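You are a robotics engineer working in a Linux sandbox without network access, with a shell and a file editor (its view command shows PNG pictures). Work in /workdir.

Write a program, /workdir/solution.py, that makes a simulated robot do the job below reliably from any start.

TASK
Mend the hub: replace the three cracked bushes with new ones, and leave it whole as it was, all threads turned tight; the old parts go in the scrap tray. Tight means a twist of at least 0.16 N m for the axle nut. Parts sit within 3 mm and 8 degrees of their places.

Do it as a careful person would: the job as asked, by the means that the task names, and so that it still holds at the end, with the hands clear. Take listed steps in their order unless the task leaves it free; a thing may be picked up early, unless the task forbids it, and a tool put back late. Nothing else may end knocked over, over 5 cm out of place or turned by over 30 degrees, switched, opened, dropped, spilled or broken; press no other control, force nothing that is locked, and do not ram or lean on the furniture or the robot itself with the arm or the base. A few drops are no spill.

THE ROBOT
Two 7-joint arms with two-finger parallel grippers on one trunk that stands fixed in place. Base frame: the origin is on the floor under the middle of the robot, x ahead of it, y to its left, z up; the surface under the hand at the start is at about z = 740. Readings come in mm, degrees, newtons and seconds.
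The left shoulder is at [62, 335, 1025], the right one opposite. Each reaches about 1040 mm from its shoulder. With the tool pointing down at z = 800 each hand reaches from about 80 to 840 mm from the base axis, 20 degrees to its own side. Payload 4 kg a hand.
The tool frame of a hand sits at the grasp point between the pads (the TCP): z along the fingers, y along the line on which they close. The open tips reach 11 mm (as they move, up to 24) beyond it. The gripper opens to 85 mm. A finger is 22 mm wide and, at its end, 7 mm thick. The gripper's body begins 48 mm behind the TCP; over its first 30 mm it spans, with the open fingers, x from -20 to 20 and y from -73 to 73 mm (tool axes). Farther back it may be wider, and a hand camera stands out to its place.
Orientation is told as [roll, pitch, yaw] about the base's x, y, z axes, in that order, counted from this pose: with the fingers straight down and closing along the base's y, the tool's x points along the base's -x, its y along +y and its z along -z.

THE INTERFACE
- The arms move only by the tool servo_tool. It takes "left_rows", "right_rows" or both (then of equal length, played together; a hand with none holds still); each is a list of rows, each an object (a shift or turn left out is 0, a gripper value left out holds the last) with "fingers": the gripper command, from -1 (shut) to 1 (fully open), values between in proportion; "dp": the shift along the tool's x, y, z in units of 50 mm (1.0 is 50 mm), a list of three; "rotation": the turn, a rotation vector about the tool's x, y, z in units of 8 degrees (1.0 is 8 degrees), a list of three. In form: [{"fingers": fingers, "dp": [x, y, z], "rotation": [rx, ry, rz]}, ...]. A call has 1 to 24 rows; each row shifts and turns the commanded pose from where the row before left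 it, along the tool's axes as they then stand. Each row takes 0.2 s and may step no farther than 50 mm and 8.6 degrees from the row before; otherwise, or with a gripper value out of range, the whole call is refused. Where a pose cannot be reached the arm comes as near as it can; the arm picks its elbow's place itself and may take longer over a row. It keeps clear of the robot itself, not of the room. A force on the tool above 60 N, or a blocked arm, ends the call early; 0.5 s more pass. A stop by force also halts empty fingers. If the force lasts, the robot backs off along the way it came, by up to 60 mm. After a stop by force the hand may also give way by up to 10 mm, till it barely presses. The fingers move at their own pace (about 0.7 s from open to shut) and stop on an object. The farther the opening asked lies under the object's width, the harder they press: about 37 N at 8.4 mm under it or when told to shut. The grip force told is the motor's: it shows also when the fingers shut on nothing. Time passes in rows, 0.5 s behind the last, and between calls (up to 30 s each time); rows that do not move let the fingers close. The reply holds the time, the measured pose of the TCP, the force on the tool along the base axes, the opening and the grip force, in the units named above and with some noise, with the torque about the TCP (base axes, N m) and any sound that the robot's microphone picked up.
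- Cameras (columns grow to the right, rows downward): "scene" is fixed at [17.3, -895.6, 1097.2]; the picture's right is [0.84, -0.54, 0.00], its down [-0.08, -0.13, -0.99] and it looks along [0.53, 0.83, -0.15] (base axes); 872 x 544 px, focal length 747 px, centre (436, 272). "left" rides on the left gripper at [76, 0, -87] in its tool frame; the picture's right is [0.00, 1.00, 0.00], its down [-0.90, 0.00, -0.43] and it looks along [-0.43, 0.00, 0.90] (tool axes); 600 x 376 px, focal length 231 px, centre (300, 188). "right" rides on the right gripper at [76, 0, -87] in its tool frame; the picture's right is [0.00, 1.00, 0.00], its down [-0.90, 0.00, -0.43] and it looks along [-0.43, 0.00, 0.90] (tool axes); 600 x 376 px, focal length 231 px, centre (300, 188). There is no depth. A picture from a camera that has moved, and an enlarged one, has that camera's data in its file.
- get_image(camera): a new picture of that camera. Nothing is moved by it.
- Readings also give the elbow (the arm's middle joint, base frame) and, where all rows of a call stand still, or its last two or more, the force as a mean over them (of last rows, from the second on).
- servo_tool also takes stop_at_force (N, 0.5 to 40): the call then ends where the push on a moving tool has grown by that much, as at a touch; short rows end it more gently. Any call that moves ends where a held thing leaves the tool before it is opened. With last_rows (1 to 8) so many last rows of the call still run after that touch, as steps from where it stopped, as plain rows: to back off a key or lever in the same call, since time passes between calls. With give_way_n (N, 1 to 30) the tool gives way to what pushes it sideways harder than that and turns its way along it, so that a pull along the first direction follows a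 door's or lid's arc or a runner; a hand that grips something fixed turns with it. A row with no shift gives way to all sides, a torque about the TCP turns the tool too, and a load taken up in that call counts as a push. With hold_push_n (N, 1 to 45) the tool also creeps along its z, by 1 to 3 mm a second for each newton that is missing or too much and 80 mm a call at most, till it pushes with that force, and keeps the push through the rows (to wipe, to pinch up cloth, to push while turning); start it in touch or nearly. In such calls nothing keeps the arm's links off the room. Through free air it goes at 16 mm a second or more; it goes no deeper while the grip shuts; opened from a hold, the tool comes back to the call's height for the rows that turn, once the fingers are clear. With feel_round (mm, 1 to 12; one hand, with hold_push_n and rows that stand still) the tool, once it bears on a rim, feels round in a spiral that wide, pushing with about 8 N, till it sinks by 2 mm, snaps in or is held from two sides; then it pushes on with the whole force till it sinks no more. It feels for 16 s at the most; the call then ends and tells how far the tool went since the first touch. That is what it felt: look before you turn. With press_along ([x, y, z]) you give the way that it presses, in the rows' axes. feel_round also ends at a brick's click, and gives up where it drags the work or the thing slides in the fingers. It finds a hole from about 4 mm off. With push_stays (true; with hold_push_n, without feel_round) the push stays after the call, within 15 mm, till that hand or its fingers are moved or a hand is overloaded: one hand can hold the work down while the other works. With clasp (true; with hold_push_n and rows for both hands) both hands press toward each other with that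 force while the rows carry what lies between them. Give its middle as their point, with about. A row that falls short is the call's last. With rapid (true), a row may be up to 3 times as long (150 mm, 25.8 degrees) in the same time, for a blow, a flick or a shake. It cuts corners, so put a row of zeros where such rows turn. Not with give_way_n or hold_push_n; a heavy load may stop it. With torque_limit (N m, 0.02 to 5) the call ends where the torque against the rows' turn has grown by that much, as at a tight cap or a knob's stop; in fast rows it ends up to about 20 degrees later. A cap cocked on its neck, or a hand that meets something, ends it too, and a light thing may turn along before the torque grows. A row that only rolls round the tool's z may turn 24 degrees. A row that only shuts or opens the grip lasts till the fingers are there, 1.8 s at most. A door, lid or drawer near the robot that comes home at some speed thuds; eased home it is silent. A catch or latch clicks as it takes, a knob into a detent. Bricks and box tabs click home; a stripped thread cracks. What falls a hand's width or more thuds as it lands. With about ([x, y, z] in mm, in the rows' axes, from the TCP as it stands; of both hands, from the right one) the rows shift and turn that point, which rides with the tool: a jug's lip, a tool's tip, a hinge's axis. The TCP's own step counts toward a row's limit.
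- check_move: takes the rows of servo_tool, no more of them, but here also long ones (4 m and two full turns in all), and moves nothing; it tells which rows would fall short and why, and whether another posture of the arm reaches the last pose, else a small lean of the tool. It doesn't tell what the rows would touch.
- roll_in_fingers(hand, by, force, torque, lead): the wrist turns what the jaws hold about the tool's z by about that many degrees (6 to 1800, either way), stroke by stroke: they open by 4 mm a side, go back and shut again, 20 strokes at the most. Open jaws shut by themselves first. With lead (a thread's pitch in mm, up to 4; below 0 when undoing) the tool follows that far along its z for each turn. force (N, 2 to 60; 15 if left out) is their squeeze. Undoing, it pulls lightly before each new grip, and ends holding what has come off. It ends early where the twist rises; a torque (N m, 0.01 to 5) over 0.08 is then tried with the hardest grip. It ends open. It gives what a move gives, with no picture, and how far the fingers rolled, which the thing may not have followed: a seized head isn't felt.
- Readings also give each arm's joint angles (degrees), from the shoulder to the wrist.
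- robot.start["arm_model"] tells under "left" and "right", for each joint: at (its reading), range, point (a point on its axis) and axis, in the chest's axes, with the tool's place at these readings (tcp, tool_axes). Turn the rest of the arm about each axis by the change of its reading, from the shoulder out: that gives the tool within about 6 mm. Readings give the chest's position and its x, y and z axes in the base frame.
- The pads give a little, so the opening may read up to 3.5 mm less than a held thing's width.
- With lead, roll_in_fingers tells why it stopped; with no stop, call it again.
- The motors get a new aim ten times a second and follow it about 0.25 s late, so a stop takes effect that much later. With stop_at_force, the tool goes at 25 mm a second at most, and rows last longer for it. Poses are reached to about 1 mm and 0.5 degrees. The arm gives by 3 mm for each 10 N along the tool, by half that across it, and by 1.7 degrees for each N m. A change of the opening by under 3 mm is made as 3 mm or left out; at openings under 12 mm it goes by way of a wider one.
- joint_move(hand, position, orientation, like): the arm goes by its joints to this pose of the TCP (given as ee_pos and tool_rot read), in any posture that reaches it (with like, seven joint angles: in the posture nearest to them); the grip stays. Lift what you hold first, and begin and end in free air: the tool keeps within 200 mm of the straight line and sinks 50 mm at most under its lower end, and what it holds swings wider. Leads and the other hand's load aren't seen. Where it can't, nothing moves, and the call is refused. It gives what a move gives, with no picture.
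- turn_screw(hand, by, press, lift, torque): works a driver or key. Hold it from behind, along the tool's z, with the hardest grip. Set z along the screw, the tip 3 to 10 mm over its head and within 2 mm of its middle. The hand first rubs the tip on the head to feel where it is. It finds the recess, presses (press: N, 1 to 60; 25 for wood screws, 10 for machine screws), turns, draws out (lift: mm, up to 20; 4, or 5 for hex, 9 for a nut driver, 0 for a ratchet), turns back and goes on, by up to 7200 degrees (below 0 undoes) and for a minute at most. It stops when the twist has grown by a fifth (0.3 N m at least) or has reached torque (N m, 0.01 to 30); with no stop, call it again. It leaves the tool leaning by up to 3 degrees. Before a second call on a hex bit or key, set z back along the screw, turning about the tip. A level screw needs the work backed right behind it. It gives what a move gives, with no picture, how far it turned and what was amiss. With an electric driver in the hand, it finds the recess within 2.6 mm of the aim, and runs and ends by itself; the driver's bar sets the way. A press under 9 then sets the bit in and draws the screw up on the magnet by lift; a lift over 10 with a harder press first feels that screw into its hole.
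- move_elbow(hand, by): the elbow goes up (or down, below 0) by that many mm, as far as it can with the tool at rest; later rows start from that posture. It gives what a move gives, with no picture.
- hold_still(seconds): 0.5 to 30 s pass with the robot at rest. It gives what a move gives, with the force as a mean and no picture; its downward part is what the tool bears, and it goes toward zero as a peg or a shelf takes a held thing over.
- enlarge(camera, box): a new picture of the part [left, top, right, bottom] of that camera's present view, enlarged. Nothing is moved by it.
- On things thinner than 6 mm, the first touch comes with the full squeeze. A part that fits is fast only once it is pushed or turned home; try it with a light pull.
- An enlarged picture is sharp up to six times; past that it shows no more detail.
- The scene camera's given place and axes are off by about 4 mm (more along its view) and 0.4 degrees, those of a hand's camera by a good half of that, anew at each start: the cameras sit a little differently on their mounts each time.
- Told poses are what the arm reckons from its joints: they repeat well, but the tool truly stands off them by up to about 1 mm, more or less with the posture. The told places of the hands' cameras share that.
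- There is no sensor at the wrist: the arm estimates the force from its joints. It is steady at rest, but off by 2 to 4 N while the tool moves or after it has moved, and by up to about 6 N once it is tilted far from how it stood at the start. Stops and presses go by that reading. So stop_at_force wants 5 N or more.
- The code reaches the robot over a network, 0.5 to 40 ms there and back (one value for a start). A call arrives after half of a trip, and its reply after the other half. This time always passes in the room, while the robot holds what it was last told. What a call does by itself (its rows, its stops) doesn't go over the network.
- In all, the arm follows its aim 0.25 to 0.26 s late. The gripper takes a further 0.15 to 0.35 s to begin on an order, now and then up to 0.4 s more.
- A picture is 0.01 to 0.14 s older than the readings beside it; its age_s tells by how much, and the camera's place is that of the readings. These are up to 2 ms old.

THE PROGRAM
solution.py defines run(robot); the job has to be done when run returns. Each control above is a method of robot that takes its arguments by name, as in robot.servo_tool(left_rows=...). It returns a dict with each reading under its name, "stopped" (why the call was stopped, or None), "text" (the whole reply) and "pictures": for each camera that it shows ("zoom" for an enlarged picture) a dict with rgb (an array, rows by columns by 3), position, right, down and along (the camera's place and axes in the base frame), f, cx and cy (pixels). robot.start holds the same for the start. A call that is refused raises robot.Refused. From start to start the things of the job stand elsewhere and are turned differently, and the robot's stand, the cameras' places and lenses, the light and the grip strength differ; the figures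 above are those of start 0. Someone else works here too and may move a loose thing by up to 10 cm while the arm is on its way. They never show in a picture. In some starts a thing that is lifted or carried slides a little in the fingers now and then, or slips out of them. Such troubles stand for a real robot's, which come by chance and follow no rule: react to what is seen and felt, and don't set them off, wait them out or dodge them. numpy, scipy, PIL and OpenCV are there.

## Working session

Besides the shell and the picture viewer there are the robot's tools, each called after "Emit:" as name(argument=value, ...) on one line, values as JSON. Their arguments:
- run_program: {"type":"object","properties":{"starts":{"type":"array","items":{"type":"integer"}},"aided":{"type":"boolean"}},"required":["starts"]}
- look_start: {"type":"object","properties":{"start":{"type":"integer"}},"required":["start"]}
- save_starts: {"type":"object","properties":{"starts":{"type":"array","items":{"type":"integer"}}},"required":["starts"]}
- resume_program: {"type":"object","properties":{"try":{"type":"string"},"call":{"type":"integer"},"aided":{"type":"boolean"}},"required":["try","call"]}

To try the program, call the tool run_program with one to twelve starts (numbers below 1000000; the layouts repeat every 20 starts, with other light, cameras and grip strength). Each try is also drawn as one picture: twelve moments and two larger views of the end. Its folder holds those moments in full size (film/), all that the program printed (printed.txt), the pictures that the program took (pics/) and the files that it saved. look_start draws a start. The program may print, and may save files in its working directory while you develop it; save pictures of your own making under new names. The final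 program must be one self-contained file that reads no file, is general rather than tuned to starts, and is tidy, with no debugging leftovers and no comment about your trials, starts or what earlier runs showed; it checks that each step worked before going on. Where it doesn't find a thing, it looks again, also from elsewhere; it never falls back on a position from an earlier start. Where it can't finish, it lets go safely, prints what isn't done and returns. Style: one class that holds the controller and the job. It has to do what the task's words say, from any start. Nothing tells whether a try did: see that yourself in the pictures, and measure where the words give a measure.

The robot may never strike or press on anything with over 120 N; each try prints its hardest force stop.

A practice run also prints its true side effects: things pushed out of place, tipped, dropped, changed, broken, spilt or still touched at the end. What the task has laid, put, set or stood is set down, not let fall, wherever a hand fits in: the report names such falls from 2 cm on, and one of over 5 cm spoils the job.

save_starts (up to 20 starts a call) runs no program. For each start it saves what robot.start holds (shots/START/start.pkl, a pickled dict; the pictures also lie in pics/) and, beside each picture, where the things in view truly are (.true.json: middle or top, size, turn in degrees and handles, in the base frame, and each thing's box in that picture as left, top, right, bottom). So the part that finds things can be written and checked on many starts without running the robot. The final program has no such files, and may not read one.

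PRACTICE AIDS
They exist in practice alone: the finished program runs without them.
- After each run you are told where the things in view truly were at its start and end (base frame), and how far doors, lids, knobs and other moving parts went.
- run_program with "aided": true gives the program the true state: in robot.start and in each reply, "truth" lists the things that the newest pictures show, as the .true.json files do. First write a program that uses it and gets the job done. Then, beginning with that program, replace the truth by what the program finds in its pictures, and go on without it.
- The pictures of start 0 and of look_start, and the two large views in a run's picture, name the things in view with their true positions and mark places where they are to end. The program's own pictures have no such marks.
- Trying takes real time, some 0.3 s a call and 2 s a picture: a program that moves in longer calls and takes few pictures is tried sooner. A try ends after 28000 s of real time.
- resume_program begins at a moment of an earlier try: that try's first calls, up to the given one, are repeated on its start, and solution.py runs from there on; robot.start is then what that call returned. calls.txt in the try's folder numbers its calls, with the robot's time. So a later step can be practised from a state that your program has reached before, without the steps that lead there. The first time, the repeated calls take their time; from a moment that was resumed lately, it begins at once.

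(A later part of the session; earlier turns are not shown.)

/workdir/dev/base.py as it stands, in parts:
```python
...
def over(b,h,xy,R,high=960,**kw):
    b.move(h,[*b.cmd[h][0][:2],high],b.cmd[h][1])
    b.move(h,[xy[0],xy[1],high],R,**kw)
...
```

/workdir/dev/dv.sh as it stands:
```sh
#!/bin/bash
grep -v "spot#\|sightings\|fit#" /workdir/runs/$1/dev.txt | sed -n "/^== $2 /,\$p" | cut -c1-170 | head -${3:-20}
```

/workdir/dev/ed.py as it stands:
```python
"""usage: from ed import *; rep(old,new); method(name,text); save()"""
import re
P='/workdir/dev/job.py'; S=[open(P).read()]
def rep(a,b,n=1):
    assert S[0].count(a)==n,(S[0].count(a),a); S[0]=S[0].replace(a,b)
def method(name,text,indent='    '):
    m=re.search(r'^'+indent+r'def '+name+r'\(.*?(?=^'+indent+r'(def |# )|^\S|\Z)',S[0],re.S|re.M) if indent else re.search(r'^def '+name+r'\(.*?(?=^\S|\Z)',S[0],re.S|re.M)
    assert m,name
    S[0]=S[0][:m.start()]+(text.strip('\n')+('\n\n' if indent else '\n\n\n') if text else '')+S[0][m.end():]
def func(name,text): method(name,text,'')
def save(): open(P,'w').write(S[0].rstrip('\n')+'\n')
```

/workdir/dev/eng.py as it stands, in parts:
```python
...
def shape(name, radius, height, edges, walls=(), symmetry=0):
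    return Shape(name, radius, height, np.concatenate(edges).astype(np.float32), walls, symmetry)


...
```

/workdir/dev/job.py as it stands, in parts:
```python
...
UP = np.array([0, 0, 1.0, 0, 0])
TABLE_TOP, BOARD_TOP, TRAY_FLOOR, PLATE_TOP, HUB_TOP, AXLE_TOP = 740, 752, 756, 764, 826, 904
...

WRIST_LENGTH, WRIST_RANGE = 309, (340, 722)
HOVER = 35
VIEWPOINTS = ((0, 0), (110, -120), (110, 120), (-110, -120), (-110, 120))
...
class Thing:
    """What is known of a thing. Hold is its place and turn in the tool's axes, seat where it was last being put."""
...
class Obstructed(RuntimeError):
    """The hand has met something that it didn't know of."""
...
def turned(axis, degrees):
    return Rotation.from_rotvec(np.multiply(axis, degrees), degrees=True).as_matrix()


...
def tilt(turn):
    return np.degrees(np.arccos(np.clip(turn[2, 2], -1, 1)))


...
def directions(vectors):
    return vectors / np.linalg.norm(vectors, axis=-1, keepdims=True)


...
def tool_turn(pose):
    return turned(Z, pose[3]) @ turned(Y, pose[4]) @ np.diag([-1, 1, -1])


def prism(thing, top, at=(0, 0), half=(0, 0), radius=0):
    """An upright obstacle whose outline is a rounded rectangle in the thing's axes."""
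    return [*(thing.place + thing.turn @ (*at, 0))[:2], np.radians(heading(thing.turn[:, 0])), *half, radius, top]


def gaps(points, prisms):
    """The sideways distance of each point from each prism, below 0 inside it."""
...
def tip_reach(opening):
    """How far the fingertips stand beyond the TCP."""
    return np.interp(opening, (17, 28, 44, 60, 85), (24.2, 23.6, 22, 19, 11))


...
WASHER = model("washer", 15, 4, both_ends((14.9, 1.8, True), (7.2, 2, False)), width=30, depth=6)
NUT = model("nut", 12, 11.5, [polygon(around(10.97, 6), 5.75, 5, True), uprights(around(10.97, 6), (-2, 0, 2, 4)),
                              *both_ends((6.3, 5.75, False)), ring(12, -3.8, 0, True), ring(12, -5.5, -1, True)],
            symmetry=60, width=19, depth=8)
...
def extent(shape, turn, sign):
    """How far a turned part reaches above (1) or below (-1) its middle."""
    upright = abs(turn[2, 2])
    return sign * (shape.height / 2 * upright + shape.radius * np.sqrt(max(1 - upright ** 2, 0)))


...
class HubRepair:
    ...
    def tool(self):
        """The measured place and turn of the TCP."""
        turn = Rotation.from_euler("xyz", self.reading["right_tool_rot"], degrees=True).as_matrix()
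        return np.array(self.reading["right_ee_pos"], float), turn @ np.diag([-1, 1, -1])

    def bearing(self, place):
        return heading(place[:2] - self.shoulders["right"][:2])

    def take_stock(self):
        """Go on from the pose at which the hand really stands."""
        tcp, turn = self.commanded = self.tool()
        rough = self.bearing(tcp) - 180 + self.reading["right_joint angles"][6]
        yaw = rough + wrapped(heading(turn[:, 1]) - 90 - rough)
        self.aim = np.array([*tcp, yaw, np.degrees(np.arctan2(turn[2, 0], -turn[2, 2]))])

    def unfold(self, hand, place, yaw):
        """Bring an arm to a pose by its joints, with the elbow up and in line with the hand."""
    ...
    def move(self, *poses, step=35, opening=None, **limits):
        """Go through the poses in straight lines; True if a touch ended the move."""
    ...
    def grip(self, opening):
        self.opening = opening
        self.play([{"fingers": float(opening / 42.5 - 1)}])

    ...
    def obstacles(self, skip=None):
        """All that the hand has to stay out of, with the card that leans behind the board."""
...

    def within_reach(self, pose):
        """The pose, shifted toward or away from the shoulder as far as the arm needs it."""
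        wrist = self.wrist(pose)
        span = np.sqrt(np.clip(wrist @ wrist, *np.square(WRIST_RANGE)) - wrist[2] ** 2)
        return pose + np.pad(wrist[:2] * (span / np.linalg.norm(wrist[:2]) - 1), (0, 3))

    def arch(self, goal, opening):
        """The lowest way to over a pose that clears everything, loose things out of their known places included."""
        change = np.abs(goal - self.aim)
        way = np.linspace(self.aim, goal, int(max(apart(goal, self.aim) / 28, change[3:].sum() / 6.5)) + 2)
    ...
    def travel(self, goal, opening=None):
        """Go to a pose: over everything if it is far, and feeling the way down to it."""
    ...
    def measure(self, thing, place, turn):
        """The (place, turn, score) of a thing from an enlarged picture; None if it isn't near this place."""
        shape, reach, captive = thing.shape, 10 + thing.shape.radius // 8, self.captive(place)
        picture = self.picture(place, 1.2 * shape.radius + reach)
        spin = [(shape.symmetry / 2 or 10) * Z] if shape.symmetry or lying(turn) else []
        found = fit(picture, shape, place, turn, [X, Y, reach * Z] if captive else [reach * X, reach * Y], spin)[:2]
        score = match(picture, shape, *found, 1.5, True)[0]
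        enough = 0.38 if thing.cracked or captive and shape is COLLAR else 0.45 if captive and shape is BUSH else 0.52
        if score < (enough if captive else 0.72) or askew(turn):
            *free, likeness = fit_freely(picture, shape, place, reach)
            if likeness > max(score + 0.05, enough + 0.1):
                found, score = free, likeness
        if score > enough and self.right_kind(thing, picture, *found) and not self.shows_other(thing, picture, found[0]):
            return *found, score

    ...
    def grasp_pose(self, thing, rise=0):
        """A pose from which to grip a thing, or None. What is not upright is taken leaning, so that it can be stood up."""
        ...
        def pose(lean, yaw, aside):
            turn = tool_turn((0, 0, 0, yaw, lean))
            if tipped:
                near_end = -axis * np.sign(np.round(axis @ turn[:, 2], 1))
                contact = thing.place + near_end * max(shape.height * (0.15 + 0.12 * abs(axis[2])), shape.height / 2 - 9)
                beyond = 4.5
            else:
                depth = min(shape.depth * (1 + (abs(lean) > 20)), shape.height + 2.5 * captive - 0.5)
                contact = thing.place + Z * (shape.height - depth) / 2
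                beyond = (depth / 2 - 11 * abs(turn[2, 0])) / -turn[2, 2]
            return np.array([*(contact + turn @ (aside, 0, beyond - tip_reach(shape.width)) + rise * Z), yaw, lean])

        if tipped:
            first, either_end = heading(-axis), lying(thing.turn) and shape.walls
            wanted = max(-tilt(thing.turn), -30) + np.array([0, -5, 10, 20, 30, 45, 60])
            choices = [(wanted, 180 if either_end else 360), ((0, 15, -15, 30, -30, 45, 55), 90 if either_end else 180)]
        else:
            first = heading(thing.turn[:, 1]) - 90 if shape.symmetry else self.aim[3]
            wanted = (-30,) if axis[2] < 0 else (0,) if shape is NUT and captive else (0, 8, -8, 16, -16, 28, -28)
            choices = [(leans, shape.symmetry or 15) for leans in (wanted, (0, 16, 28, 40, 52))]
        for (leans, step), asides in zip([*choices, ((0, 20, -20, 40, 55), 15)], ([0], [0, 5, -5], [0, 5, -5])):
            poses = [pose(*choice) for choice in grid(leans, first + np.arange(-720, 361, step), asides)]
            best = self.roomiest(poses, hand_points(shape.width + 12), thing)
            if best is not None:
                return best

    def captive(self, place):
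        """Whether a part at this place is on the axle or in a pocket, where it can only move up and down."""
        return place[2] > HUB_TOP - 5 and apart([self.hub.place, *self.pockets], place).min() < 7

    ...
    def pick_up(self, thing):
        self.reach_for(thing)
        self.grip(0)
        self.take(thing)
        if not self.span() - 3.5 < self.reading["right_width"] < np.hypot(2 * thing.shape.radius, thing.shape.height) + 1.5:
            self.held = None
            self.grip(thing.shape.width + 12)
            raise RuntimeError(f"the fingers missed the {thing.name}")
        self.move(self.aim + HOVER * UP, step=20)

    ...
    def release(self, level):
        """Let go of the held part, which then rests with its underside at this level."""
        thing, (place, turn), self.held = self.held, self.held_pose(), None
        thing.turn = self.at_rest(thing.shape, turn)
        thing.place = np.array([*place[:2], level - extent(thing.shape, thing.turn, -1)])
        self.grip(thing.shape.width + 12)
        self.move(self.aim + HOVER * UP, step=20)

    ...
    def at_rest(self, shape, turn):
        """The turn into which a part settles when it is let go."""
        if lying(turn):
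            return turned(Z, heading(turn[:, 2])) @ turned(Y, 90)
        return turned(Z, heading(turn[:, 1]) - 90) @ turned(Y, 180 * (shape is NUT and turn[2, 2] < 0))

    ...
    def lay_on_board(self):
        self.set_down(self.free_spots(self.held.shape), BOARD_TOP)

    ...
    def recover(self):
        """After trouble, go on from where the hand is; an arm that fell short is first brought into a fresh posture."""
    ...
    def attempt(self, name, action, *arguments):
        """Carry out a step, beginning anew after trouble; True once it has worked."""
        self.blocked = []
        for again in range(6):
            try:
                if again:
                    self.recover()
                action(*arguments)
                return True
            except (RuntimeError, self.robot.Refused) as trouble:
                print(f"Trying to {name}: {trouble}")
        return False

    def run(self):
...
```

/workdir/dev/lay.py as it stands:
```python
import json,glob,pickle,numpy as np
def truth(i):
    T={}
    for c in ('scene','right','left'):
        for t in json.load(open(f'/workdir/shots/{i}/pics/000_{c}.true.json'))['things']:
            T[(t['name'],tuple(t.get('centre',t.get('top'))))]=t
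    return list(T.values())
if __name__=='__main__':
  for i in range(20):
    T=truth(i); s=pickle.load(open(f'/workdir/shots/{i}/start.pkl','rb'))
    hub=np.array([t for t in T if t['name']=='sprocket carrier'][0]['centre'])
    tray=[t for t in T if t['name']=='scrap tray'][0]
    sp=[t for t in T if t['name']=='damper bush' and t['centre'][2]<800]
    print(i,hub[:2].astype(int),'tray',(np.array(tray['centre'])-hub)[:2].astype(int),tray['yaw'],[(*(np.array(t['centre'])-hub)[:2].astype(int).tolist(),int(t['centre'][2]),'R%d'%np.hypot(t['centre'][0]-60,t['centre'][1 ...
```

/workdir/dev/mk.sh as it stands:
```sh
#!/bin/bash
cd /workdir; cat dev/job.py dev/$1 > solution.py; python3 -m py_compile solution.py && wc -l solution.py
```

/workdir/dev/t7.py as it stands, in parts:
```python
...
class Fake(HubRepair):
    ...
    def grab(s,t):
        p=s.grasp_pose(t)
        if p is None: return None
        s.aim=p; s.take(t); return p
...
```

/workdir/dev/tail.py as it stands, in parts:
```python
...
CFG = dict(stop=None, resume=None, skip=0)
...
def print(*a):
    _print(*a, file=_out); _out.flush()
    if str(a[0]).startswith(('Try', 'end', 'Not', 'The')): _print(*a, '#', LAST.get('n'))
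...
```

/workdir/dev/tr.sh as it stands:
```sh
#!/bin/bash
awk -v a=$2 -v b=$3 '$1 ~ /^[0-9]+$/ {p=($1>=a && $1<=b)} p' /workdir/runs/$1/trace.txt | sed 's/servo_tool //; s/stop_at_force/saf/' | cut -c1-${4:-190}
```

```bash
cd /workdir/dev; ./dv.sh 047_start310 9 30; ./dv.sh 047_start319 8 30; ./tr.sh 047_start319 166 200 200 | head -70
```

```text
== 9 scrap cracked bush 2 call 141 t 242.4 real 268
      measure#144 hover_over cracked bush [426.0, -66.7, 824.5] tilt 0 even 0.79 | err [1.0, -0.7, -0.5] ttilt 0
  DROP cracked bush [426.0, -65.9, 885.4] width 0.0
Trying to scrap cracked bush 2: the cracked bush left the fingers (injected)
      measure#152 hover_over cracked bush [424.7, -68.3, 832.8] tilt 16 even 0.76 | err [1.7, -0.3, -1.2] ttilt 16
Trying to scrap cracked bush 2: the arm fell short
Trying to scrap cracked bush 2: the arm fell short
Trying to scrap cracked bush 2: the arm fell short
Trying to scrap cracked bush 2: the arm fell short
Trying to scrap cracked bush 2: the arm fell short
== 10 withdraw call 171 t 322.2 real 309
Not done: scrap cracked bush 2; scrap cracked bush 3; fit new bush 1; fit new bush 2; fit new bush 3; put the carrier back; put the collar back; put the washer back; tigh
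end call 173 t 328.6 real 313
== 8 scrap cracked bush 1 call 157 t 252.1 real 288
      measure#159 hover_over cracked bush [480.5, -65.8, 824.3] tilt 0 even 0.72 | err [-1.5, 0.2, -0.7] ttilt 0
  DROP cracked bush [480.7, -65.7, 885.4] width 0.0
Trying to scrap cracked bush 1: the cracked bush left the fingers (injected)
      measure#168 hover_over cracked bush [481.6, -68.0, 832.7] tilt 20 even 0.74 | err [-1.4, 0.0, -1.3] ttilt 20
Trying to scrap cracked bush 1: the arm fell short
Trying to scrap cracked bush 1: it found no way there; nothing moved
Trying to scrap cracked bush 1: the arm fell short
Trying to scrap cracked bush 1: it found no way there; nothing moved
Trying to scrap cracked bush 1: the arm fell short
== 9 let go call 187 t 302.3 real 330
Trying to let go: row 1 steps farther than a row can; nothing moved
Trying to let go: it found no way there; nothing moved
Trying to let go: the arm fell short
Trying to let go: it found no way there; nothing moved
Trying to let go: the arm fell short
Trying to let go: it found no way there; nothing moved
The cracked bush is still in the fingers.
== 10 withdraw call 193 t 308.5 real 337
Not done: scrap cracked bush 1; scrap cracked bush 2; scrap cracked bush 3; fit new bush 1; fit new bush 2; fit new bush 3; put the carrier back; put the collar back; put
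end call 194 t 310.3 real 339
166 1 [] t 263.1 p [480.7, -65.7, 885.4] r [0.1, -0.1, -135.0] F [-1.3, 0.4, -2.3] w 0.0 J [6, 43, -46, 89, 34, 63, -15]  
167 1 [] t 264.3 p [480.7, -65.6, 885.4] r [0.1, -0.1, -135.0] F [-1.2, 0.4, -2.3] w 40.0 J [6, 43, -46, 89, 34, 63, -15]  
      settle goal [480.5, -65.8, 885.4, -135.0, 0.0] err [0.2, 0.2, 0.0] [-0.1, -0.0, -0.0]
169 13 [] t 268.7 p [477.4, -61.3, 941.6] r [-0.3, 28.6, 171.5] F [-2.0, -1.8, -1.0] w 40.0 J [30, 24, -22, 108, 50, 45, -92]  
170 12 [] t 271.6 p [473.9, -56.6, 938.7] r [-0.9, 54.7, 121.4] F [-0.8, -2.6, -1.5] w 40.0 J [57, 48, -5, 80, 49, 89, -138]  
      settle goal [474.5, -56.7, 937.9, -237.8, 55.0] err [-0.6, 0.1, 0.8] [0.5, -0.3, -0.1]
171 11 [('saf', 10)] t 274.3 p [474.8, -57.4, 884.9] r [0.3, 55.1, 122.4] F [-1.9, -3.3, -1.1] w 40.0 J [58, 53, -4, 81, 49, 85, -142]  
      travel goal [474.5, -56.7, 885.1, -237.8, 55.0] err [0.3, -0.7, -0.2] [-0.2, 0.1, -0.1]
172 6 [('saf', 8)] t 276.1 p [474.8, -58.1, 856.4] r [0.4, 55.1, 122.4] F [0.6, -2.6, -0.5] w 40.0 J [57, 56, -5, 81, 50, 84, -144]  
      reach_for goal [474.5, -56.7, 856.1, -237.8, 55.0] err [0.3, -1.4, 0.3] [-0.2, 0.1, -0.2]
173 3 [('saf', 6)] t 277.2 p [474.9, -57.7, 850.2] r [0.3, 55.1, 122.4] F [-0.1, -1.9, 0.2] w 40.0 J [57, 56, -5, 81, 50, 83, -144]  
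      reach_for goal [474.5, -56.7, 850.1, -237.8, 55.0] err [0.4, -1.0, 0.1] [-0.2, 0.1, -0.1]
174 1 [] t 278.3 p [475.8, -56.9, 850.4] r [0.0, 55.1, 122.2] F [1.3, -0.6, -0.4] w 28.0 J [57, 56, -5, 81, 50, 83, -145]  
175 2 [] t 279.2 p [474.9, -58.3, 885.6] r [0.4, 55.0, 122.4] F [-2.2, -3.0, -0.5] w 28.0 J [57, 53, -5, 81, 50, 85, -142]  
      pick_up goal [474.5, -56.7, 885.1, -237.8, 55.0] err [0.4, -1.6, 0.5] [-0.1, 0.2, -0.2]
176 2 [] t 280.3 p [474.7, -57.5, 937.8] r [0.3, 55.0, 122.4] F [-0.5, -2.9, -1.8] w 28.0 J [57, 48, -5, 79, 49, 89, -137]  
      travel goal [474.5, -56.7, 938.5, -237.8, 55.0] err [0.2, -0.8, -0.7] [-0.1, 0.1, -0.1]
177 14 [] t 283.6 p [444.0, 97.7, 902.1] r [0.4, 55.0, -147.4] F [-0.3, 0.4, -1.3] w 28.0 J [49, 35, -14, 126, 136, 44, -156]  
178 14 [] t 287.0 p [339.3, 124.8, 860.3] r [0.0, 55.1, -57.7] F [-1.5, 2.3, 1.1] w 28.0 J [-2, 64, -56, 99, 167, -34, -78]  
      settle goal [339.8, 125.6, 860.9, -57.8, 55.0] err [-0.5, -0.8, -0.6] [0.1, 0.1, 0.1]
180 13 [] t 290.3 p [368.9, 14.9, 964.9] r [0.0, 34.0, -118.5] F [-1.2, 1.2, -1.6] w 28.0 J [29, 10, -12, 124, 146, -16, -130]  
181 13 [] t 296.2 p [398.5, -94.1, 1067.3] r [0.2, 13.1, -179.9] F [-2.7, 0.4, -1.0] w 28.0 J [102, 39, 108, 98, 142, -82, -173]  
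      settle goal [397.4, -93.6, 1067.4, -180.0, 13.0] err [1.1, -0.5, -0.1] [-0.2, -0.1, 0.1]
183 21 [] t 298.8 p [381.6, -53.1, 1008.2] r [-0.3, 23.6, 157.8] F [-1.9, -1.7, -1.9] w 28.0 J [89, 86, 145, 104, 111, -117, -175]  
184 2 [] t 299.7 p [381.9, -52.8, 1010.1] r [0.1, 23.4, 158.0] F [-2.5, -1.6, -1.5] w 28.0 J [88, 86, 145, 103, 112, -118, -175]  
      recover goal [381.6, -53.1, 1010.0, -202.1, 23.6] err [0.3, 0.3, 0.1] [-0.0, 0.2, 0.0]
185 8 [] t 300.6 p [379.0, -47.6, 1003.8] r [0.0, 24.8, 158.9] F [-2.4, -0.2, -1.3] w 28.0 J [89, 88, 146, 104, 110, -118, -175]  
186 2 [] t 301.5 p [379.3, -47.3, 1010.6] r [0.0, 24.9, 158.9] F [-1.7, -1.4, -1.7] w 28.0 J [90, 86, 145, 104, 111, -117, -176]  
      recover goal [379.0, -47.6, 1010.0, -201.1, 24.8] err [0.3, 0.3, 0.6] [-0.0, -0.1, -0.0]
187 7 [] t 302.3 p [375.8, -41.4, 1003.2] r [-0.1, 26.4, 159.7] F [-0.8, -1.3, -0.7] w 28.0 J [90, 89, 147, 105, 110, -118, -175]  
188 4 [] t 303.8 p [299.6, -123.9, 992.5] r [0.0, 26.3, 159.7] F [-1.0, -0.9, -0.8] w 28.0 J [98, 86, 152, 123, 126, -111, -159]  
      settle goal [277.4, 1.9, 830.8, -186.1, 55.0] err [22.2, -125.8, 161.7] [6.6, 28.0, -13.9]
189 2 [] t 304.8 p [299.1, -124.0, 1010.2] r [-0.1, 26.4, 159.7] F [-2.7, -1.4, -0.6] w 28.0 J [98, 84, 153, 120, 127, -111, -160]  
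      recover goal [299.6, -123.9, 1010.0, -200.3, 26.3] err [-0.5, -0.1, 0.2] [0.0, -0.1, 0.0]
190 7 [] t 305.8 p [293.9, -92.8, 966.1] r [0.2, 33.3, 163.6] F [-1.2, -1.6, -0.4] w 28.0 J [98, 98, 160, 125, 121, -117, -161]  
191 2 [] t 306.7 p [294.2, -93.7, 1010.5] r [0.1, 33.2, 163.4] F [-1.8, -2.1, -1.5] w 28.0 J [98, 92, 161, 120, 124, -117, -159]  
      recover goal [293.9, -92.8, 1010.0, -196.5, 33.3] err [0.3, -0.9, 0.5] [-0.1, 0.1, -0.1]
192 8 [] t 307.5 p [293.2, -90.4, 1004.1] r [-0.2, 33.7, 163.8] F [-0.7, -1.0, -1.1] w 28.0 J [98, 93, 162, 121, 123, -117, -160]  
193 2 [] t 308.5 p [293.1, -89.6, 1010.2] r [0.2, 34.0, 164.1] F [-1.3, -0.8, -1.7] w 28.0 J [98, 93, 162, 120, 123, -117, -160]  
      recover goal [293.2, -90.4, 1010.0, -196.1, 33.7] err [-0.1, 0.8, 0.2] [-0.2, -0.2, 0.1]
194 6 [] t 310.3 p [397.2, -92.8, 1067.8] r [0.2, 13.5, -179.8] F [-2.4, 0.6, 0.5] w 28.0 J [90, 60, 127, 98, 123, -105, -154]  
      settle goal [397.4, -93.6, 1067.4, -180.0, 13.0] err [-0.2, 0.8, 0.4] [-0.2, -0.5, 0.2]
```

```bash
cd /workdir/dev; cat > t18.py <<'E'
import glob,re,numpy as np
from job import *
rows=[]
for f in glob.glob('/workdir/runs/0[2-4][0-9]_start*/trace.txt'):
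    for l in open(f):
        m=re.search(r' p (\[.*?\]) r (\[.*?\]) F .* J (\[.*?\])',l)
        if m:
            p,r,J=(np.array(eval(g)) for g in m.groups())
            turn=Rotation.from_euler('xyz',r,degrees=True).as_matrix()@np.diag([-1,1,-1])
            w=p-309*turn[:,2]-np.array([62,-335,1025]); s=np.linalg.norm(w)
            c=np.clip((s*s+314**2-418**2)/(2*s*314),-1,1)
            side=directions(np.cross(Z,w))
            fore=turned(side,np.degrees(np.arccos(c)))@(w/s)
            n=np.cross(side,fore)
            rows.append((np.degrees(np.arctan2(n@turn[:,2],fore@turn[:,2])),J[5],J[4],np.degrees(np.arccos(np.clip(-turn[2,2],-1,1))),s,np.degrees(np.arcsin(side@turn[:,2])),J[6],int(f.split('/')[3][:3])*1000+int(f.split('start')[1].split('/')[0])%1000))
R=np.array(rows); print(len(R))
for lo in range(-60,140,10):
    m=(R[:,0]>=lo)&(R[:,0]<lo+10)
    if m.any(): print(lo,m.sum(),len(set(R[m,7])),'J6',np.percentile(R[m,1],[0,5,50,95,100]).round(),'J5',np.percentile(R[m,2],[0,5,50,95,100]).round(),'lean',np.percentile(R[m,3],[5,50,95]).round(),'J7',np.abs(R[m,6]).max())
np.set_printoptions(suppress=True,linewidth=150)
print(R[(R[:,0]<12)].round().astype(int)[:70])
E
python3 t18.py
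```

```text
18016
-40 1 1 J6 [44. 44. 44. 44. 44.] J5 [136. 136. 136. 136. 136.] lean [55. 55. 55.] J7 156.0
-10 7 1 J6 [53. 53. 53. 54. 54.] J5 [92. 92. 94. 97. 97.] lean [55. 55. 55.] J7 163.0
0 23 4 J6 [  8.  10.  18. 104. 104.] J5 [-69. -66. -44. 101. 101.] lean [23. 30. 55.] J7 175.0
10 36 8 J6 [-16.  14.  20.  57.  64.] J5 [-57. -56.   9.  78. 146.] lean [16. 30. 47.] J7 175.0
20 838 61 J6 [21. 26. 40. 64. 76.] J5 [-21.   2.  53.  72.  82.] lean [ 0.  0. 30.] J7 175.0
30 2506 74 J6 [-34.  32.  40.  65.  79.] J5 [-29.  -2.  32.  65. 167.] lean [ 0.  0. 20.] J7 163.0
40 2668 72 J6 [-117.   42.   53.   72.   82.] J5 [-61.  -1.  35.  60. 121.] lean [ 0.  0. 10.] J7 166.0
50 5375 75 J6 [-118.   53.   64.   86.   98.] J5 [-58. -53.  33.  59. 127.] lean [0. 0. 8.] J7 176.0
60 5097 79 J6 [-118.   62.   70.   89.  118.] J5 [-76. -49.  27.  61. 142.] lean [ 0.  0. 13.] J7 175.0
70 1086 52 J6 [ 64.  70.  76.  88. 101.] J5 [-54. -11.  25.  58.  78.] lean [ 0.  0. 27.] J7 166.0
80 245 70 J6 [ 77.  80.  84.  93. 101.] J5 [-14.  -1.  13.  48.  76.] lean [ 0.  0. 55.] J7 160.0
90 77 36 J6 [ 87.  89.  94. 101. 104.] J5 [-10.  -8.  16.  37.  43.] lean [ 0. 16. 55.] J7 156.0
100 40 17 J6 [ 91.  93. 100. 106. 107.] J5 [-8. -8. 21. 38. 38.] lean [ 0. 55. 55.] J7 160.0
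110 2 2 J6 [116. 116. 116. 117. 117.] J5 [13. 13. 13. 13. 13.] lean [16. 16. 16.] J7 23.0
120 15 3 J6 [112. 112. 117. 118. 118.] J5 [-2. -1.  3. 23. 23.] lean [49. 51. 55.] J7 143.0
[[    0    54    92    55   424   -52  -157 29079]
 [   -1    54    93    55   425   -52  -158 29079]
 [   -3    53    94    55   427   -52  -158 29079]
 [   -6    53    96    55   431   -52  -161 29079]
 [   -7    53    97    55   433   -52  -163 29079]
 [   -7    53    97    55   433   -52  -163 29079]
 [   -2    53    94    55   428   -52  -157 29079]
 [    7    48    85    55   346   -55  -171 47314]
 [    5    49    86    55   347   -55  -173 47314]
 [    6    49    86    55   346   -55  -173 47314]
 [    3    96    98    55   353   -55  -175 47314]
 [    2   104   101    55   355   -55  -175 47314]
 [    2   104   101    55   355   -55  -175 47314]
 [    6   100    96    55   349   -55  -173 47314]
 [    9    20   -64    23   349    19   -61 29075]
 [    8    18   -66    23   348    19   -58 29075]
 [    7    18   -66    23   348    19   -58 29075]
 [    3     8   -69    27   375    -9    48 46121]
 [    8    18   -63    30   453    16   -87 32113]
 [    7    16   -64    30   452    17   -85 32113]
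 [    8    18   -63    30   454    16   -88 32113]
 [    9    13   -44    30   457    16  -103 32113]
 [    8    12   -44    30   456    16  -102 32113]
 [    9    13   -44    30   457    16  -102 32113]
 [    9    11   -29    30   456    16  -116 32113]
 [    8    10   -30    30   456    16  -115 32113]
 [    9    11   -30    30   456    16  -116 32113]
 [    8    13   -49    30   453    16   -99 32113]
 [    7    12   -49    30   452    16   -98 32113]
 [    8    14   -49    30   453    16   -99 32113]
 [  -31    44   136    55   346   -23  -156 47319]]
```

```bash
cd /workdir/dev; cp job.py job_0635.py; cat > e1.py <<'E'
from ed import *
rep("WRIST_LENGTH, WRIST_RANGE = 309, (340, 722)\n","UPPER_ARM, FOREARM, WRIST_LENGTH = 418, 314, 309\nWRIST_RANGE, WRIST_BEND = (340, 722), (6, 110)\n")
method('reaches','''
    def bends_well(self, pose):
        """Whether the wrist, with the elbow up, stays short of its stop and doesn't have to flip over."""
        wrist, fingers = self.wrist(pose), tool_turn(pose)[:, 2]
        span = np.linalg.norm(wrist)
        forearm = np.arcsin(wrist[2] / span) - np.arccos(min((span ** 2 + FOREARM ** 2 - UPPER_ARM ** 2) / (2 * span * FOREARM), 1))
        return WRIST_BEND[0] < np.degrees(forearm - np.arctan2(fingers[2], fingers[:2] @ directions(wrist[:2]))) < WRIST_BEND[1]

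    def reaches(self, pose):
        return -340 <= pose[3] - self.bearing(pose[:3]) <= -20 and all(
            WRIST_RANGE[0] < np.linalg.norm(self.wrist(p)) < WRIST_RANGE[1] and self.bends_well(p) for p in (pose, pose + 2 * HOVER * UP))
''')
method('within_reach','''
    def within_reach(self, pose):
        """The pose, leaning less and shifted toward or away from the shoulder as far as the arm needs it."""
        while abs(pose[4]) > 10 and not self.bends_well(pose):
            pose = pose * (1, 1, 1, 1, 0.95)
        wrist = self.wrist(pose)
        span = np.sqrt(np.clip(wrist @ wrist, *np.square(WRIST_RANGE)) - wrist[2] ** 2)
        return pose + np.pad(wrist[:2] * (span / np.linalg.norm(wrist[:2]) - 1), (0, 3))
''')
rep('''            if likeness > max(score + 0.05, enough + 0.1):
''','''            if likeness > max(score + 0.05, 0.72 if captive and not self.captive(free[0]) else enough + 0.1):
''')
rep('''                beyond = (depth / 2 - 11 * abs(turn[2, 0])) / -turn[2, 2]
''','''                slope = turn[2, 0]
                half_pad = min(11, depth / (2 * abs(slope) + 1e-6))
                aside += np.sign(slope) * (11 - half_pad)
                beyond = (depth / 2 - half_pad * abs(slope)) / -turn[2, 2]
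''')
rep('''            choices = [(wanted, 180 if either_end else 360), ((0, 15, -15, 30, -30, 45, 55), 90 if either_end else 180)]
''','''            choices = [(wanted, 180 if either_end else 360),
                       ((0, 15, -15, 30, -30, 45, 55), 90 if either_end else 180 if tilt(thing.turn) > 25 else 15)]
''')
method('reach_for','''
    def shun_fingertips(self, thing):
        """Let the next grasp at a loose thing keep away from where the open fingers are now."""
        tcp, turn = self.tool()
        for side in (1, -1) * (not self.captive(thing.place)):
            tip = tcp + turn @ (0, side * (self.opening / 2 + 5), tip_reach(self.opening))
            self.blocked.append(prism(Thing("spot", place=tip), tip[2] + 2, radius=2))

    def reach_for(self, thing):
        """From hovering over a thing, bring the open fingers down around it."""
        pose = self.grasp_pose(thing)
        if pose is None:
            raise RuntimeError(f"there is no room to grasp the {thing.name}")
        self.travel(pose + HOVER * UP)
        if self.move(pose + 6 * UP, step=5, stop_at_force=8):
            self.shun_fingertips(thing)
            raise Obstructed(f"the fingers met something over the {thing.name}")
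        flat = thing.shape is WASHER and not self.captive(thing.place)
        if self.move(pose - 4 * flat * UP, step=2, stop_at_force=6) and flat:
            self.move(self.aim + 1.5 * UP)
''')
rep('''            self.grip(thing.shape.width + 12)
            raise RuntimeError(f"the fingers missed''','''            self.grip(thing.shape.width + 12)
            self.shun_fingertips(thing)
            raise RuntimeError(f"the fingers missed''')
rep('''        thing.turn = self.at_rest(thing.shape, turn)
''','''        thing.turn, thing.seat = self.at_rest(thing.shape, turn), None
''')
method('recover','''
    def uncramp(self):
        """Bring an arm that fell short up and into a fresh posture."""
        high = self.within_reach(self.aim + max(1010 - self.aim[2], 0) * UP)
        with suppress(RuntimeError):
            self.move(self.within_reach(self.aim + HOVER * UP), high)
        self.take_stock()
        self.cramped = False
        for place in ((420, -150, 1090), (520, -330, 1180), (400, -330, 1000)):
            with suppress(self.robot.Refused):
                return self.unfold("right", place, -180)
''')
rep('''        for again in range(6):
            try:
                if again:
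                    self.recover()
''','''        for _ in range(6):
            try:
                if self.cramped:
                    self.uncramp()
''')
rep('''                print(f"Trying to {name}: {trouble}")
''','''                print(f"Trying to {name}: {trouble}")
                self.take_stock()
''')
save()
E
python3 e1.py; cat t7.py; time python3 t7.py | tail -25
```

```text
import sys,time,pickle,numpy as np
from job import *
import job
from lay import truth
class Fake(HubRepair):
    def __init__(s,i):
        class R: start=pickle.load(open(f'/workdir/shots/{i}/start.pkl','rb'))
        super().__init__(R)
        T=truth(i); hub=np.array([t for t in T if t['name']=='sprocket carrier'][0]['centre'])
        s.hub=Thing('hub',None,hub); s.board=Thing('board',BOARD,np.array([hub[0]-25,hub[1],746.]))
        tray=[t for t in T if t['name']=='scrap tray'][0]
        s.tray.place=np.array(tray['centre']); s.tray.turn=turned(Z,tray['yaw'])
        for p in s.stack: p.place=s.seat(p.shape)
        sp=[t for t in T if t['name']=='damper bush' and t['centre'][2]<800]
        for b,t in zip(s.spares,sp):
            b.place=np.array(t['centre'],float)
            if t['tilt']>45: b.turn=turned(Z,90)@turned(Y,90)
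        s.aim=np.array([hub[0],hub[1],1000,-180,0.])
        s.pockets=[]
    def tool(s): return (s.aim[:3].copy(), tool_turn(s.aim)) if hasattr(s,"aim") else super().tool()
    def grab(s,t):
        p=s.grasp_pose(t)
        if p is None: return None
        s.aim=p; s.take(t); return p
    def set_down(s,spots,level):
        s.aim=s.resting_pose(spots,level); s.last=s.aim
        thing,(place,turn),s.held=s.held,s.held_pose(),None
        thing.turn=s.at_rest(thing.shape,turn); thing.place=np.array([*place[:2],level-extent(thing.shape,thing.turn,-1)])
    def lay_in_tray(s):
        prisms=s.obstacles()
        places=s.tray.place+grid((-36,36,0,-18,18),(0,22,-22),[0])@s.tray.turn.T
        s.set_down(places[gaps(places,prisms[prisms[:,6]>TRAY_FLOOR]).min(1)>BUSH.radius+4],TRAY_FLOOR)
def r(v): return np.round(v).astype(int).tolist()
def flow(i):
    j=Fake(i); out=[]
    for p in (j.nut,j.washer,j.collar,j.carrier):
        g=j.grab(p); assert g is not None,p.name
        j.lay_on_board(); out.append(f"{p.name[:3]} l{g[4]:.0f} {r((p.place-j.hub.place)[:2])}")
    j.pockets=[j.seat(BUSH,at) for at in around(41,4,45)]
    for b,b.place in zip(j.fitted,j.pockets): pass
    for b in j.fitted[:3]:
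        g=j.grab(b); j.lay_in_tray(); out.append(f"l{g[4]:.0f}/{j.last[4]:.0f}")
    return j,out
if __name__=='__main__':
  for i in range(20):
    t0=time.time(); j,out=flow(i)
    for b,pk in zip(j.spares,j.pockets):
        g=j.grab(b); s=f"S l{g[4]:.0f}"
        p=j.seating_pose(pk)
        if p is None:
            j.lay_on_board(); s+=f" up {r((b.place-j.hub.place)[:2])} l{j.last[4]:.0f} t{tilt(b.turn):.0f}"; g=j.grab(b); s+=f" l{g[4]:.0f}"; p=j.seating_pose(pk)
        s+=' NONE' if p is None else f"/{p[4]:.0f}"
        j.held=None; b.place=pk; b.turn=LEVEL; out.append(s)
    for p in j.stack:
        g=j.grab(p); q=j.seating_pose(j.seat(p.shape) if p is not j.nut else j.seat(NUT)+10*Z); out.append(f"{p.name[:3]} l{g[4]:.0f}/{'NONE' if q is None else round(q[4])}"); j.held=None; p.place=j.seat(p.shape); p.turn=LEVEL
    print(i,r(j.hub.place[:2]),'; '.join(out),f'{time.time()-t0:.1f}s')
0 [453, -195] nut l0 [57, 142]; was l0 [96, -107]; col l0 [-160, 153]; car l0 [29, -210]; l0/0; l0/0; l0/0; S l0/0; S l0/0; S l0/0; car l0/0; col l0/0; was l0/0; nut l0/0 0.6s
1 [453, -145] nut l0 [-147, 94]; was l0 [-24, 157]; col l0 [104, -99]; car l0 [41, -198]; l0/0; l0/0; l0/0; S l0/0; S l0/0; S l0/0; car l0/0; col l0/0; was l0/0; nut l0/0 0.6s
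2 [503, -145] nut l0 [-75, -134]; was l0 [-72, -239]; col l0 [-148, 45]; car l0 [41, -198]; l0/0; l0/0; l0/0; S l0/0; S l0/0; S l0/0; car l0/0; col l0/0; was l0/0; nut l0/0 0.6s
3 [453, -95] nut l0 [-147, 46]; was l0 [-36, -131]; col l0 [-124, 93]; car l0 [41, -222]; l0/0; l0/0; l0/0; S l0/0; S l0/0; S l0/0; car l0/0; col l0/0; was l0/0; nut l0/0 0.6s
4 [553, -95] nut l0 [-147, -98]; was l0 [-132, -155]; col l0 [-76, -135]; car l0 [41, -198]; l0/0; l0/0; l0/0; S l-8/-8; S l-8/-8; S l0/0; car l0/0; col l0/0; was l0/0; nut l0/0 0.6s
5 [503, -45] nut l0 [-123, -98]; was l0 [-96, -155]; col l0 [-76, -207]; car l0 [41, -198]; l0/0; l0/0; l0/0; S l0/0; S l-30 up [-145, 48] l55 t0 l0/0; S l-30 up [-145, 48] l55 t0 l0/0; car l0/0; col l0/0; was l0/0; nut l0/0 0.6s
6 [453, 5] nut l0 [-99, -110]; was l0 [-132, -71]; col l0 [-64, -147]; car l0 [41, -198]; l0/0; l0/0; l0/0; S l0/0; S l0/0; S l0/0; car l0/0; col l0/0; was l0/0; nut l0/0 0.6s
7 [453, -195] nut l0 [-27, 154]; was l0 [36, 157]; col l0 [104, -99]; car l0 [41, -198]; l0/0; l0/0; l0/0; S l0/0; S l0/0; S l-30 up [95, 120] l55 t0 l0/0; car l0/0; col l0/0; was l0/0; nut l0/0 0.6s
8 [503, -45] nut l0 [-123, -98]; was l0 [-96, -155]; col l0 [-76, -207]; car l0 [41, -198]; l0/0; l0/0; l0/0; S l-8/-8; S l0/0; S l0/0; car l0/0; col l0/0; was l0/0; nut l0/0 0.6s
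9 [503, -45] nut l0 [-123, -98]; was l0 [-96, -155]; col l0 [-76, -207]; car l0 [41, -198]; l0/0; l0/0; l0/0; S l0/0; S l-16/-16; S l0/0; car l0/0; col l0/0; was l0/0; nut l0/0 0.6s
10 [453, -95] nut l0 [-147, 46]; was l0 [-36, -131]; col l0 [-124, 93]; car l0 [41, -222]; l0/0; l0/0; l0/0; S l0/0; S l0/0; S l0/0; car l0/0; col l0/0; was l0/0; nut l0/0 0.6s
11 [503, -145] nut l0 [-75, -134]; was l0 [-72, -239]; col l0 [-148, 57]; car l0 [41, -198]; l0/0; l0/0; l0/0; S l0/0; S l0/0; S l0/0; car l0/0; col l0/0; was l0/0; nut l0/0 0.5s
12 [503, -45] nut l0 [-123, -98]; was l0 [-96, -155]; col l0 [-76, -207]; car l0 [41, -198]; l0/0; l0/0; l0/0; S l-8/-8; S l0/0; S l0/0; car l0/0; col l0/0; was l0/0; nut l0/0 0.5s
13 [453, -95] nut l0 [-147, 46]; was l0 [-36, -131]; col l0 [-124, 93]; car l0 [41, -222]; l0/0; l0/0; l0/0; S l0/0; S l-30 up [-13, 180] l55 t0 l0/0; S l0/0; car l0/0; col l0/0; was l0/0; nut l0/0 0.7s
14 [503, -45] nut l0 [-123, -98]; was l0 [-96, -155]; col l0 [-76, -207]; car l0 [41, -198]; l0/0; l0/0; l0/0; S l0/0; S l0/0; S l0/0; car l0/0; col l0/0; was l0/0; nut l0/0 0.6s
15 [603, -145] nut l0 [-147, -110]; was l0 [-156, -167]; col l0 [-100, -135]; car l0 [41, -198]; l0/0; l0/0; l0/0; S l-30 up [-97, -192] l55 t0 l0/0; S l0/0; S l-16/-16; car l0/0; col l0/0; was l0/0; nut l0/0 0.6s
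16 [453, -95] nut l0 [-147, 46]; was l0 [-36, -131]; col l0 [-124, 93]; car l0 [41, -222]; l0/0; l0/0; l0/0; S l0/0; S l0/0; S l0/0; car l0/0; col l0/0; was l0/0; nut l0/0 0.6s
17 [503, -145] nut l0 [-75, -134]; was l0 [-72, -239]; col l0 [-148, 45]; car l0 [41, -198]; l0/0; l0/0; l0/0; S l0/0; S l0/0; S l0/0; car l0/0; col l0/0; was l0/0; nut l0/0 0.6s
18 [503, -145] nut l0 [-75, -134]; was l0 [-72, -239]; col l0 [-148, 45]; car l0 [41, -198]; l0/0; l0/0; l0/0; S l0/0; S l-30 up [-73, -180] l55 t0 l0/0; S l-30 up [-73, -180] l55 t0 l0/0; car l0/0; col l0/0; was l0/0; nut l0/0 0.6s
19 [453, -95] nut l0 [-147, 46]; was l0 [-36, -131]; col l0 [-124, 93]; car l0 [41, -222]; l0/0; l0/0; l0/0; S l-20 up [11, 156] l55 t0 l0/0; S l0/0; S l0/0; car l0/0; col l0/0; was l0/0; nut l0/0 0.7s
real	0m12.317s
user	0m11.947s
sys	0m0.384s
```

```bash
cd /workdir/dev; cat > t19.py <<'E'
import sys,numpy as np,collections
import job
from job import *
from t7 import Fake,r
def trial(seed):
    rng=np.random.default_rng(seed); j=Fake(int(rng.integers(20))); kind=seed%4
    t=[j.spares[0],j.collar,j.nut,j.nut][kind]
    yaw=rng.uniform(0,360)
    t.turn=turned(Z,yaw)@turned(Y,[90,90,105,180][kind])
    while True:
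        p=j.board.place+(rng.uniform(-150,150),rng.uniform(-270,270),0); pr=j.obstacles(t)
        if gaps(p[None],pr[pr[:,6]>BOARD_TOP]).min()>t.shape.radius+3: break
    t.place=np.array([*p[:2],BOARD_TOP-extent(t.shape,t.turn,-1)]); log=[]
    for n in range(5):
        if tilt(t.turn)<5 or (t.shape is not NUT and tilt(t.turn)>175): return kind,n,log,r(p[:2]-j.hub.place[:2]),r(p[:2])
        g=j.grab(t)
        if g is None: return kind,'nograsp',log,r(p[:2]-j.hub.place[:2]),r(p[:2])
        try: j.lay_on_board()
        except RuntimeError: return kind,'nospot',log,r(p[:2]-j.hub.place[:2]),r(p[:2])
        log.append((round(g[4]),round(j.last[4])))
    return kind,'loop',log,r(p[:2]-j.hub.place[:2]),r(p[:2])
if __name__=='__main__':
    if len(sys.argv)>1: job.WRIST_BEND=eval(sys.argv[1])
    from multiprocessing import Pool
    out=Pool(4).map(trial,range(400))
    print(sorted(collections.Counter((k,str(n)) for k,n,*_ in out).items()))
    for o in out:
        if isinstance(o[1],str): print(o)
E
nproc; time python3 t19.py; python3 t19.py "(-180,180)"
```

```text
2
[((0, '1'), 76), ((0, '2'), 24), ((1, '1'), 84), ((1, '2'), 16), ((2, '1'), 48), ((2, '2'), 46), ((2, '3'), 4), ((2, 'loop'), 2), ((3, '2'), 96), ((3, '3'), 4)]
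(2, 'loop', [(0, 0), (0, -30), (0, -30), (0, -30), (0, -30)], [-154, 109], [349, -36])
(2, 'loop', [(0, -30), (0, -30), (0, -30), (0, -30), (0, -30)], [-2, 195], [601, 50])
[((0, '1'), 76), ((0, '2'), 24), ((1, '1'), 83), ((1, '2'), 17), ((2, '1'), 49), ((2, '2'), 46), ((2, '3'), 3), ((2, 'loop'), 2), ((3, '2'), 96), ((3, '3'), 4)]
(2, 'loop', [(0, 0), (0, -30), (0, -30), (0, -30), (0, -30)], [-154, 109], [349, -36])
(2, 'loop', [(0, -30), (0, -30), (0, -30), (0, -30), (0, -30)], [-2, 195], [601, 50])
real	0m11.660s
user	0m21.553s
sys	0m0.358s
```

```bash
cd /workdir/dev; cat > cfg.py <<'E'
CFG['cases']=[('047_start310',150,9,10),('047_start319',166,8,9),('047_start312',98,4,5),('047_start318',453,17,18)]
E
./mk.sh tail.py; ./tr.sh 047_start318 450 454 150;  ./tr.sh 047_start312 97 99 150
```

```text
1284 solution.py
450 1 [] t 630.2 p [433.2, -277.7, 779.5] r [-0.2, -0.2, 151.5] F [1.1, 0.0, 0.6] w 18.9 J [-17, 40, -35, 118, 41, 34, -76]  
451 2 [] t 631.1 p [432.8, -277.9, 814.6] r [-0.2, -0.2, 151.5] F [-0.6, -0.2, -0.2] w 18.9 J [-21, 37, -40, 117, 37, 40, -72]  
      pick_up goal [433.2, -277.7, 814.6, -208.6, 0.0] err [-0.4, -0.2, 0.0] [0.3, 0.1, 0.1]
452 1 [] t 631.8 p [433.4, -277.2, 823.8] r [-0.2, -0.2, 151.5] F [-1.0, 0.5, -1.9] w 18.9 J [-21, 36, -41, 116, 36, 41, -71]  
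      travel goal [433.2, -277.7, 823.5, -208.6, 0.0] err [0.2, 0.5, 0.3] [0.3, 0.1, 0.1]
453 8 [] t 633.6 p [484.0, -183.6, 929.8] r [0.3, -0.2, 151.6] F [0.2, 0.2, 0.9] w 0.0 J [-11, 34, -47, 95, 27, 64, -72] stopped in row 7 (right hand)
454 1 [] t 634.8 p [484.0, -183.6, 945.3] r [0.2, -0.2, 151.5] F [1.0, -0.1, 1.0] w 30.7 J [-11, 32, -47, 93, 26, 66, -71]  
      travel goal [484.0, -183.6, 945.1, -208.4, -0.2] err [0.0, 0.0, 0.2] [-0.2, 0.1, -0.1]
97 3 [] t 192.1 p [470.1, -101.8, 927.6] r [0.1, 0.0, -4.5] F [0.3, -1.2, 0.9] w 39.6 J [-10, 51, -76, 91, 50, 79, 104]  
98 1 [] t 193.4 p [470.2, -101.5, 927.6] r [0.1, 0.0, -4.5] F [0.5, -1.0, 0.1] w 0.0 J [-10, 51, -76, 91, 50, 79, 104]  
99 3 [] t 194.7 p [503.6, -44.4, 939.4] r [0.1, 0.2, -4.5] F [-0.2, -1.7, 0.4] w 41.9 J [0, 54, -72, 77, 51, 84, 106]  
      settle goal [503.8, -44.6, 939.7, -4.5, 0.0] err [-0.2, 0.2, -0.3] [0.1, 0.2, -0.0]
```

Emit:
resume_program(try="047_start310", call=150, aided=true)

```text
start 310: the program ran to its end; ended at 284 s after 22 calls; force stops 0; side effects: none; picture: runs/048_start310/film.png
truly, at the start (base frame, mm): damper bush middle [467.0, 163.0, 765.0], turned -168.0 degrees; damper bush middle [553.0, 148.0, 765.0], turned 95.0 degrees; damper bush middle [575.0, 89.0, 765.0], turned 151.0 degrees; sprocket carrier middle [453.0, -95.0, 844.0], turned -90.0 degrees; axle collar middle [453.0, -95.0, 876.0], turned -90.0 degrees; thick washer middle [453.0, -95.0, 886.0], turned -90.0 degrees; axle nut middle [453.0, -95.0, 894.0], turned -90.0 degrees; cracked bush middle [482.0, -66.0, 825.0], turned -90.0 degrees; cracked bush middle [424.0, -66.0, 825.0], turned -90.0 degrees; scrap top [333.0, 100.0, 756.0], turned -90.0 degrees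; scrap tray middle [333.0, 100.0, 767.0], turned -90.0 degrees; rear hub middle [453.0, -95.0, 828.0], turned -90.0 degrees; rear hub board middle [428.0, -95.0, 750.0], turned -90.0 degrees; rear hub leaflet middle [744.0, -21.0, 873.0], turned -92.0 degrees
truly, at the end (base frame, mm): damper bush middle [467.0, 163.0, 765.0], turned -168.0 degrees; damper bush middle [553.0, 148.0, 765.0], turned 95.0 degrees; damper bush middle [575.0, 89.0, 765.0], turned 152.0 degrees; sprocket carrier middle [495.0, -317.0, 776.0], turned -90.0 degrees; axle collar middle [327.0, -2.0, 760.0], turned -120.0 degrees; thick washer middle [417.0, -225.0, 754.0], turned 30.0 degrees; axle nut middle [305.0, -49.0, 758.0], turned 161.0 degrees; cracked bush middle [334.0, 64.0, 769.0], turned -45.0 degrees; cracked bush middle [332.0, 133.0, 769.0], turned 61.0 degrees; scrap top [334.0, 101.0, 756.0], turned -90.0 degrees; scrap tray middle [334.0, 101.0, 767.0], turned -90.0 degrees; rear hub board middle [428.0, -95.0, 750.0], turned -90.0 degrees; rear hub middle [454.0, -95.0, 828.0], turned -90.0 degrees; rear hub leaflet middle [744.0, -21.0, 873.0], turned -92.0 degrees; orange washing basket middle [684.0, 396.0, 782.0], turned -116.0 degrees
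end call 172 t 283.3 real 26 # 172
```

Emit:
resume_program(try="047_start319", call=166, aided=true)

```text
start 319: the program ran to its end; ended at 287 s after 20 calls; force stops 0; side effects: none; picture: runs/049_start319/film.png
truly, at the start (base frame, mm): damper bush middle [431.0, 204.0, 754.0], turned -2.0 degrees; damper bush middle [537.0, 23.0, 765.0], turned 145.0 degrees; damper bush middle [584.0, -12.0, 765.0], turned 180.0 degrees; sprocket carrier middle [453.0, -95.0, 844.0], turned -90.0 degrees; axle collar middle [453.0, -95.0, 876.0], turned -90.0 degrees; thick washer middle [453.0, -95.0, 886.0], turned -90.0 degrees; axle nut middle [453.0, -95.0, 894.0], turned -90.0 degrees; cracked bush middle [482.0, -66.0, 825.0], turned -90.0 degrees; cracked bush middle [424.0, -66.0, 825.0], turned -90.0 degrees; scrap top [333.0, 100.0, 756.0], turned -90.0 degrees; scrap tray middle [333.0, 100.0, 767.0], turned -90.0 degrees; rear hub middle [453.0, -95.0, 828.0], turned -90.0 degrees; rear hub board middle [428.0, -95.0, 750.0], turned -90.0 degrees
truly, at the end (base frame, mm): damper bush middle [431.0, 204.0, 754.0], turned -2.0 degrees; damper bush middle [537.0, 23.0, 765.0], turned 145.0 degrees; damper bush middle [584.0, -12.0, 765.0], turned 180.0 degrees; sprocket carrier middle [488.0, -295.0, 776.0], turned -90.0 degrees; axle collar middle [335.0, -4.0, 760.0], turned 131.0 degrees; thick washer middle [435.0, 61.0, 754.0], turned -90.0 degrees; axle nut middle [314.0, -49.0, 758.0], turned 176.0 degrees; cracked bush middle [482.0, -124.0, 825.0], turned -90.0 degrees; cracked bush middle [329.0, 139.0, 769.0], turned -48.0 degrees; cracked bush middle [424.0, -66.0, 825.0], turned -90.0 degrees; scrap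 top [333.0, 100.0, 756.0], turned -90.0 degrees; scrap tray middle [333.0, 100.0, 767.0], turned -90.0 degrees; rear hub board middle [428.0, -95.0, 750.0], turned -90.0 degrees; rear hub middle [453.0, -95.0, 828.0], turned -90.0 degrees; orange washing basket middle [600.0, 434.0, 782.0], turned -67.0 degrees; blue work shirt middle [618.0, 450.0, 788.0], its own corners (two of the hem, then the upper outer ends) [[573.0, 533.0, 748.0], [640.0, 448.0, 746.0], [467.0, 471.0, 756.0], [645.0, 538.0, 745.0]], the middle of its top edge [632.0, 335.0, 748.0], 12% lying open
end call 186 t 286.3 real 19 # 186
```

Emit:
resume_program(try="047_start312", call=98, aided=true)

```text
start 312: the program ran to its end; ended at 228 s after 34 calls; force stops 0; side effects: none; picture: runs/050_start312/film.png
truly, at the start (base frame, mm): damper bush middle [611.0, 160.0, 765.0], turned 132.0 degrees; damper bush middle [534.0, 89.0, 765.0], turned 61.0 degrees; damper bush middle [616.0, 33.0, 765.0], turned -46.0 degrees; sprocket carrier middle [503.0, -45.0, 844.0], turned -90.0 degrees; axle collar middle [503.0, -45.0, 876.0], turned -90.0 degrees; thick washer middle [503.0, -45.0, 886.0], turned -90.0 degrees; axle nut middle [503.0, -45.0, 894.0], turned -90.0 degrees; cracked bush middle [532.0, -16.0, 825.0], turned -90.0 degrees; cracked bush middle [474.0, -16.0, 825.0], turned -90.0 degrees; scrap top [383.0, 150.0, 756.0], turned -90.0 degrees; rear hub middle [503.0, -45.0, 828.0], turned -90.0 degrees; rear hub board middle [478.0, -45.0, 750.0], turned -90.0 degrees; scrap tray middle [383.0, 150.0, 767.0], turned -90.0 degrees
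truly, at the end (base frame, mm): damper bush middle [611.0, 160.0, 765.0], turned 132.0 degrees; damper bush middle [534.0, 89.0, 765.0], turned 61.0 degrees; damper bush middle [616.0, 33.0, 765.0], turned -46.0 degrees; sprocket carrier middle [503.0, -45.0, 844.0], turned -90.0 degrees; axle collar middle [503.0, -45.0, 876.0], turned -90.0 degrees; thick washer middle [409.0, -203.0, 754.0], turned -86.0 degrees; axle nut middle [382.0, -147.0, 758.0], turned 148.0 degrees; cracked bush middle [532.0, -74.0, 825.0], turned -90.0 degrees; cracked bush middle [532.0, -16.0, 825.0], turned -90.0 degrees; cracked bush middle [474.0, -16.0, 825.0], turned -90.0 degrees; scrap top [383.0, 150.0, 756.0], turned -90.0 degrees; rear hub board middle [478.0, -45.0, 750.0], turned -90.0 degrees; rear hub middle [503.0, -45.0, 828.0], turned -90.0 degrees; scrap tray middle [383.0, 150.0, 767.0], turned -90.0 degrees; rear hub leaflet middle [797.0, -28.0, 873.0], turned -96.0 degrees
end call 132 t 227.8 real 40 # 132
```

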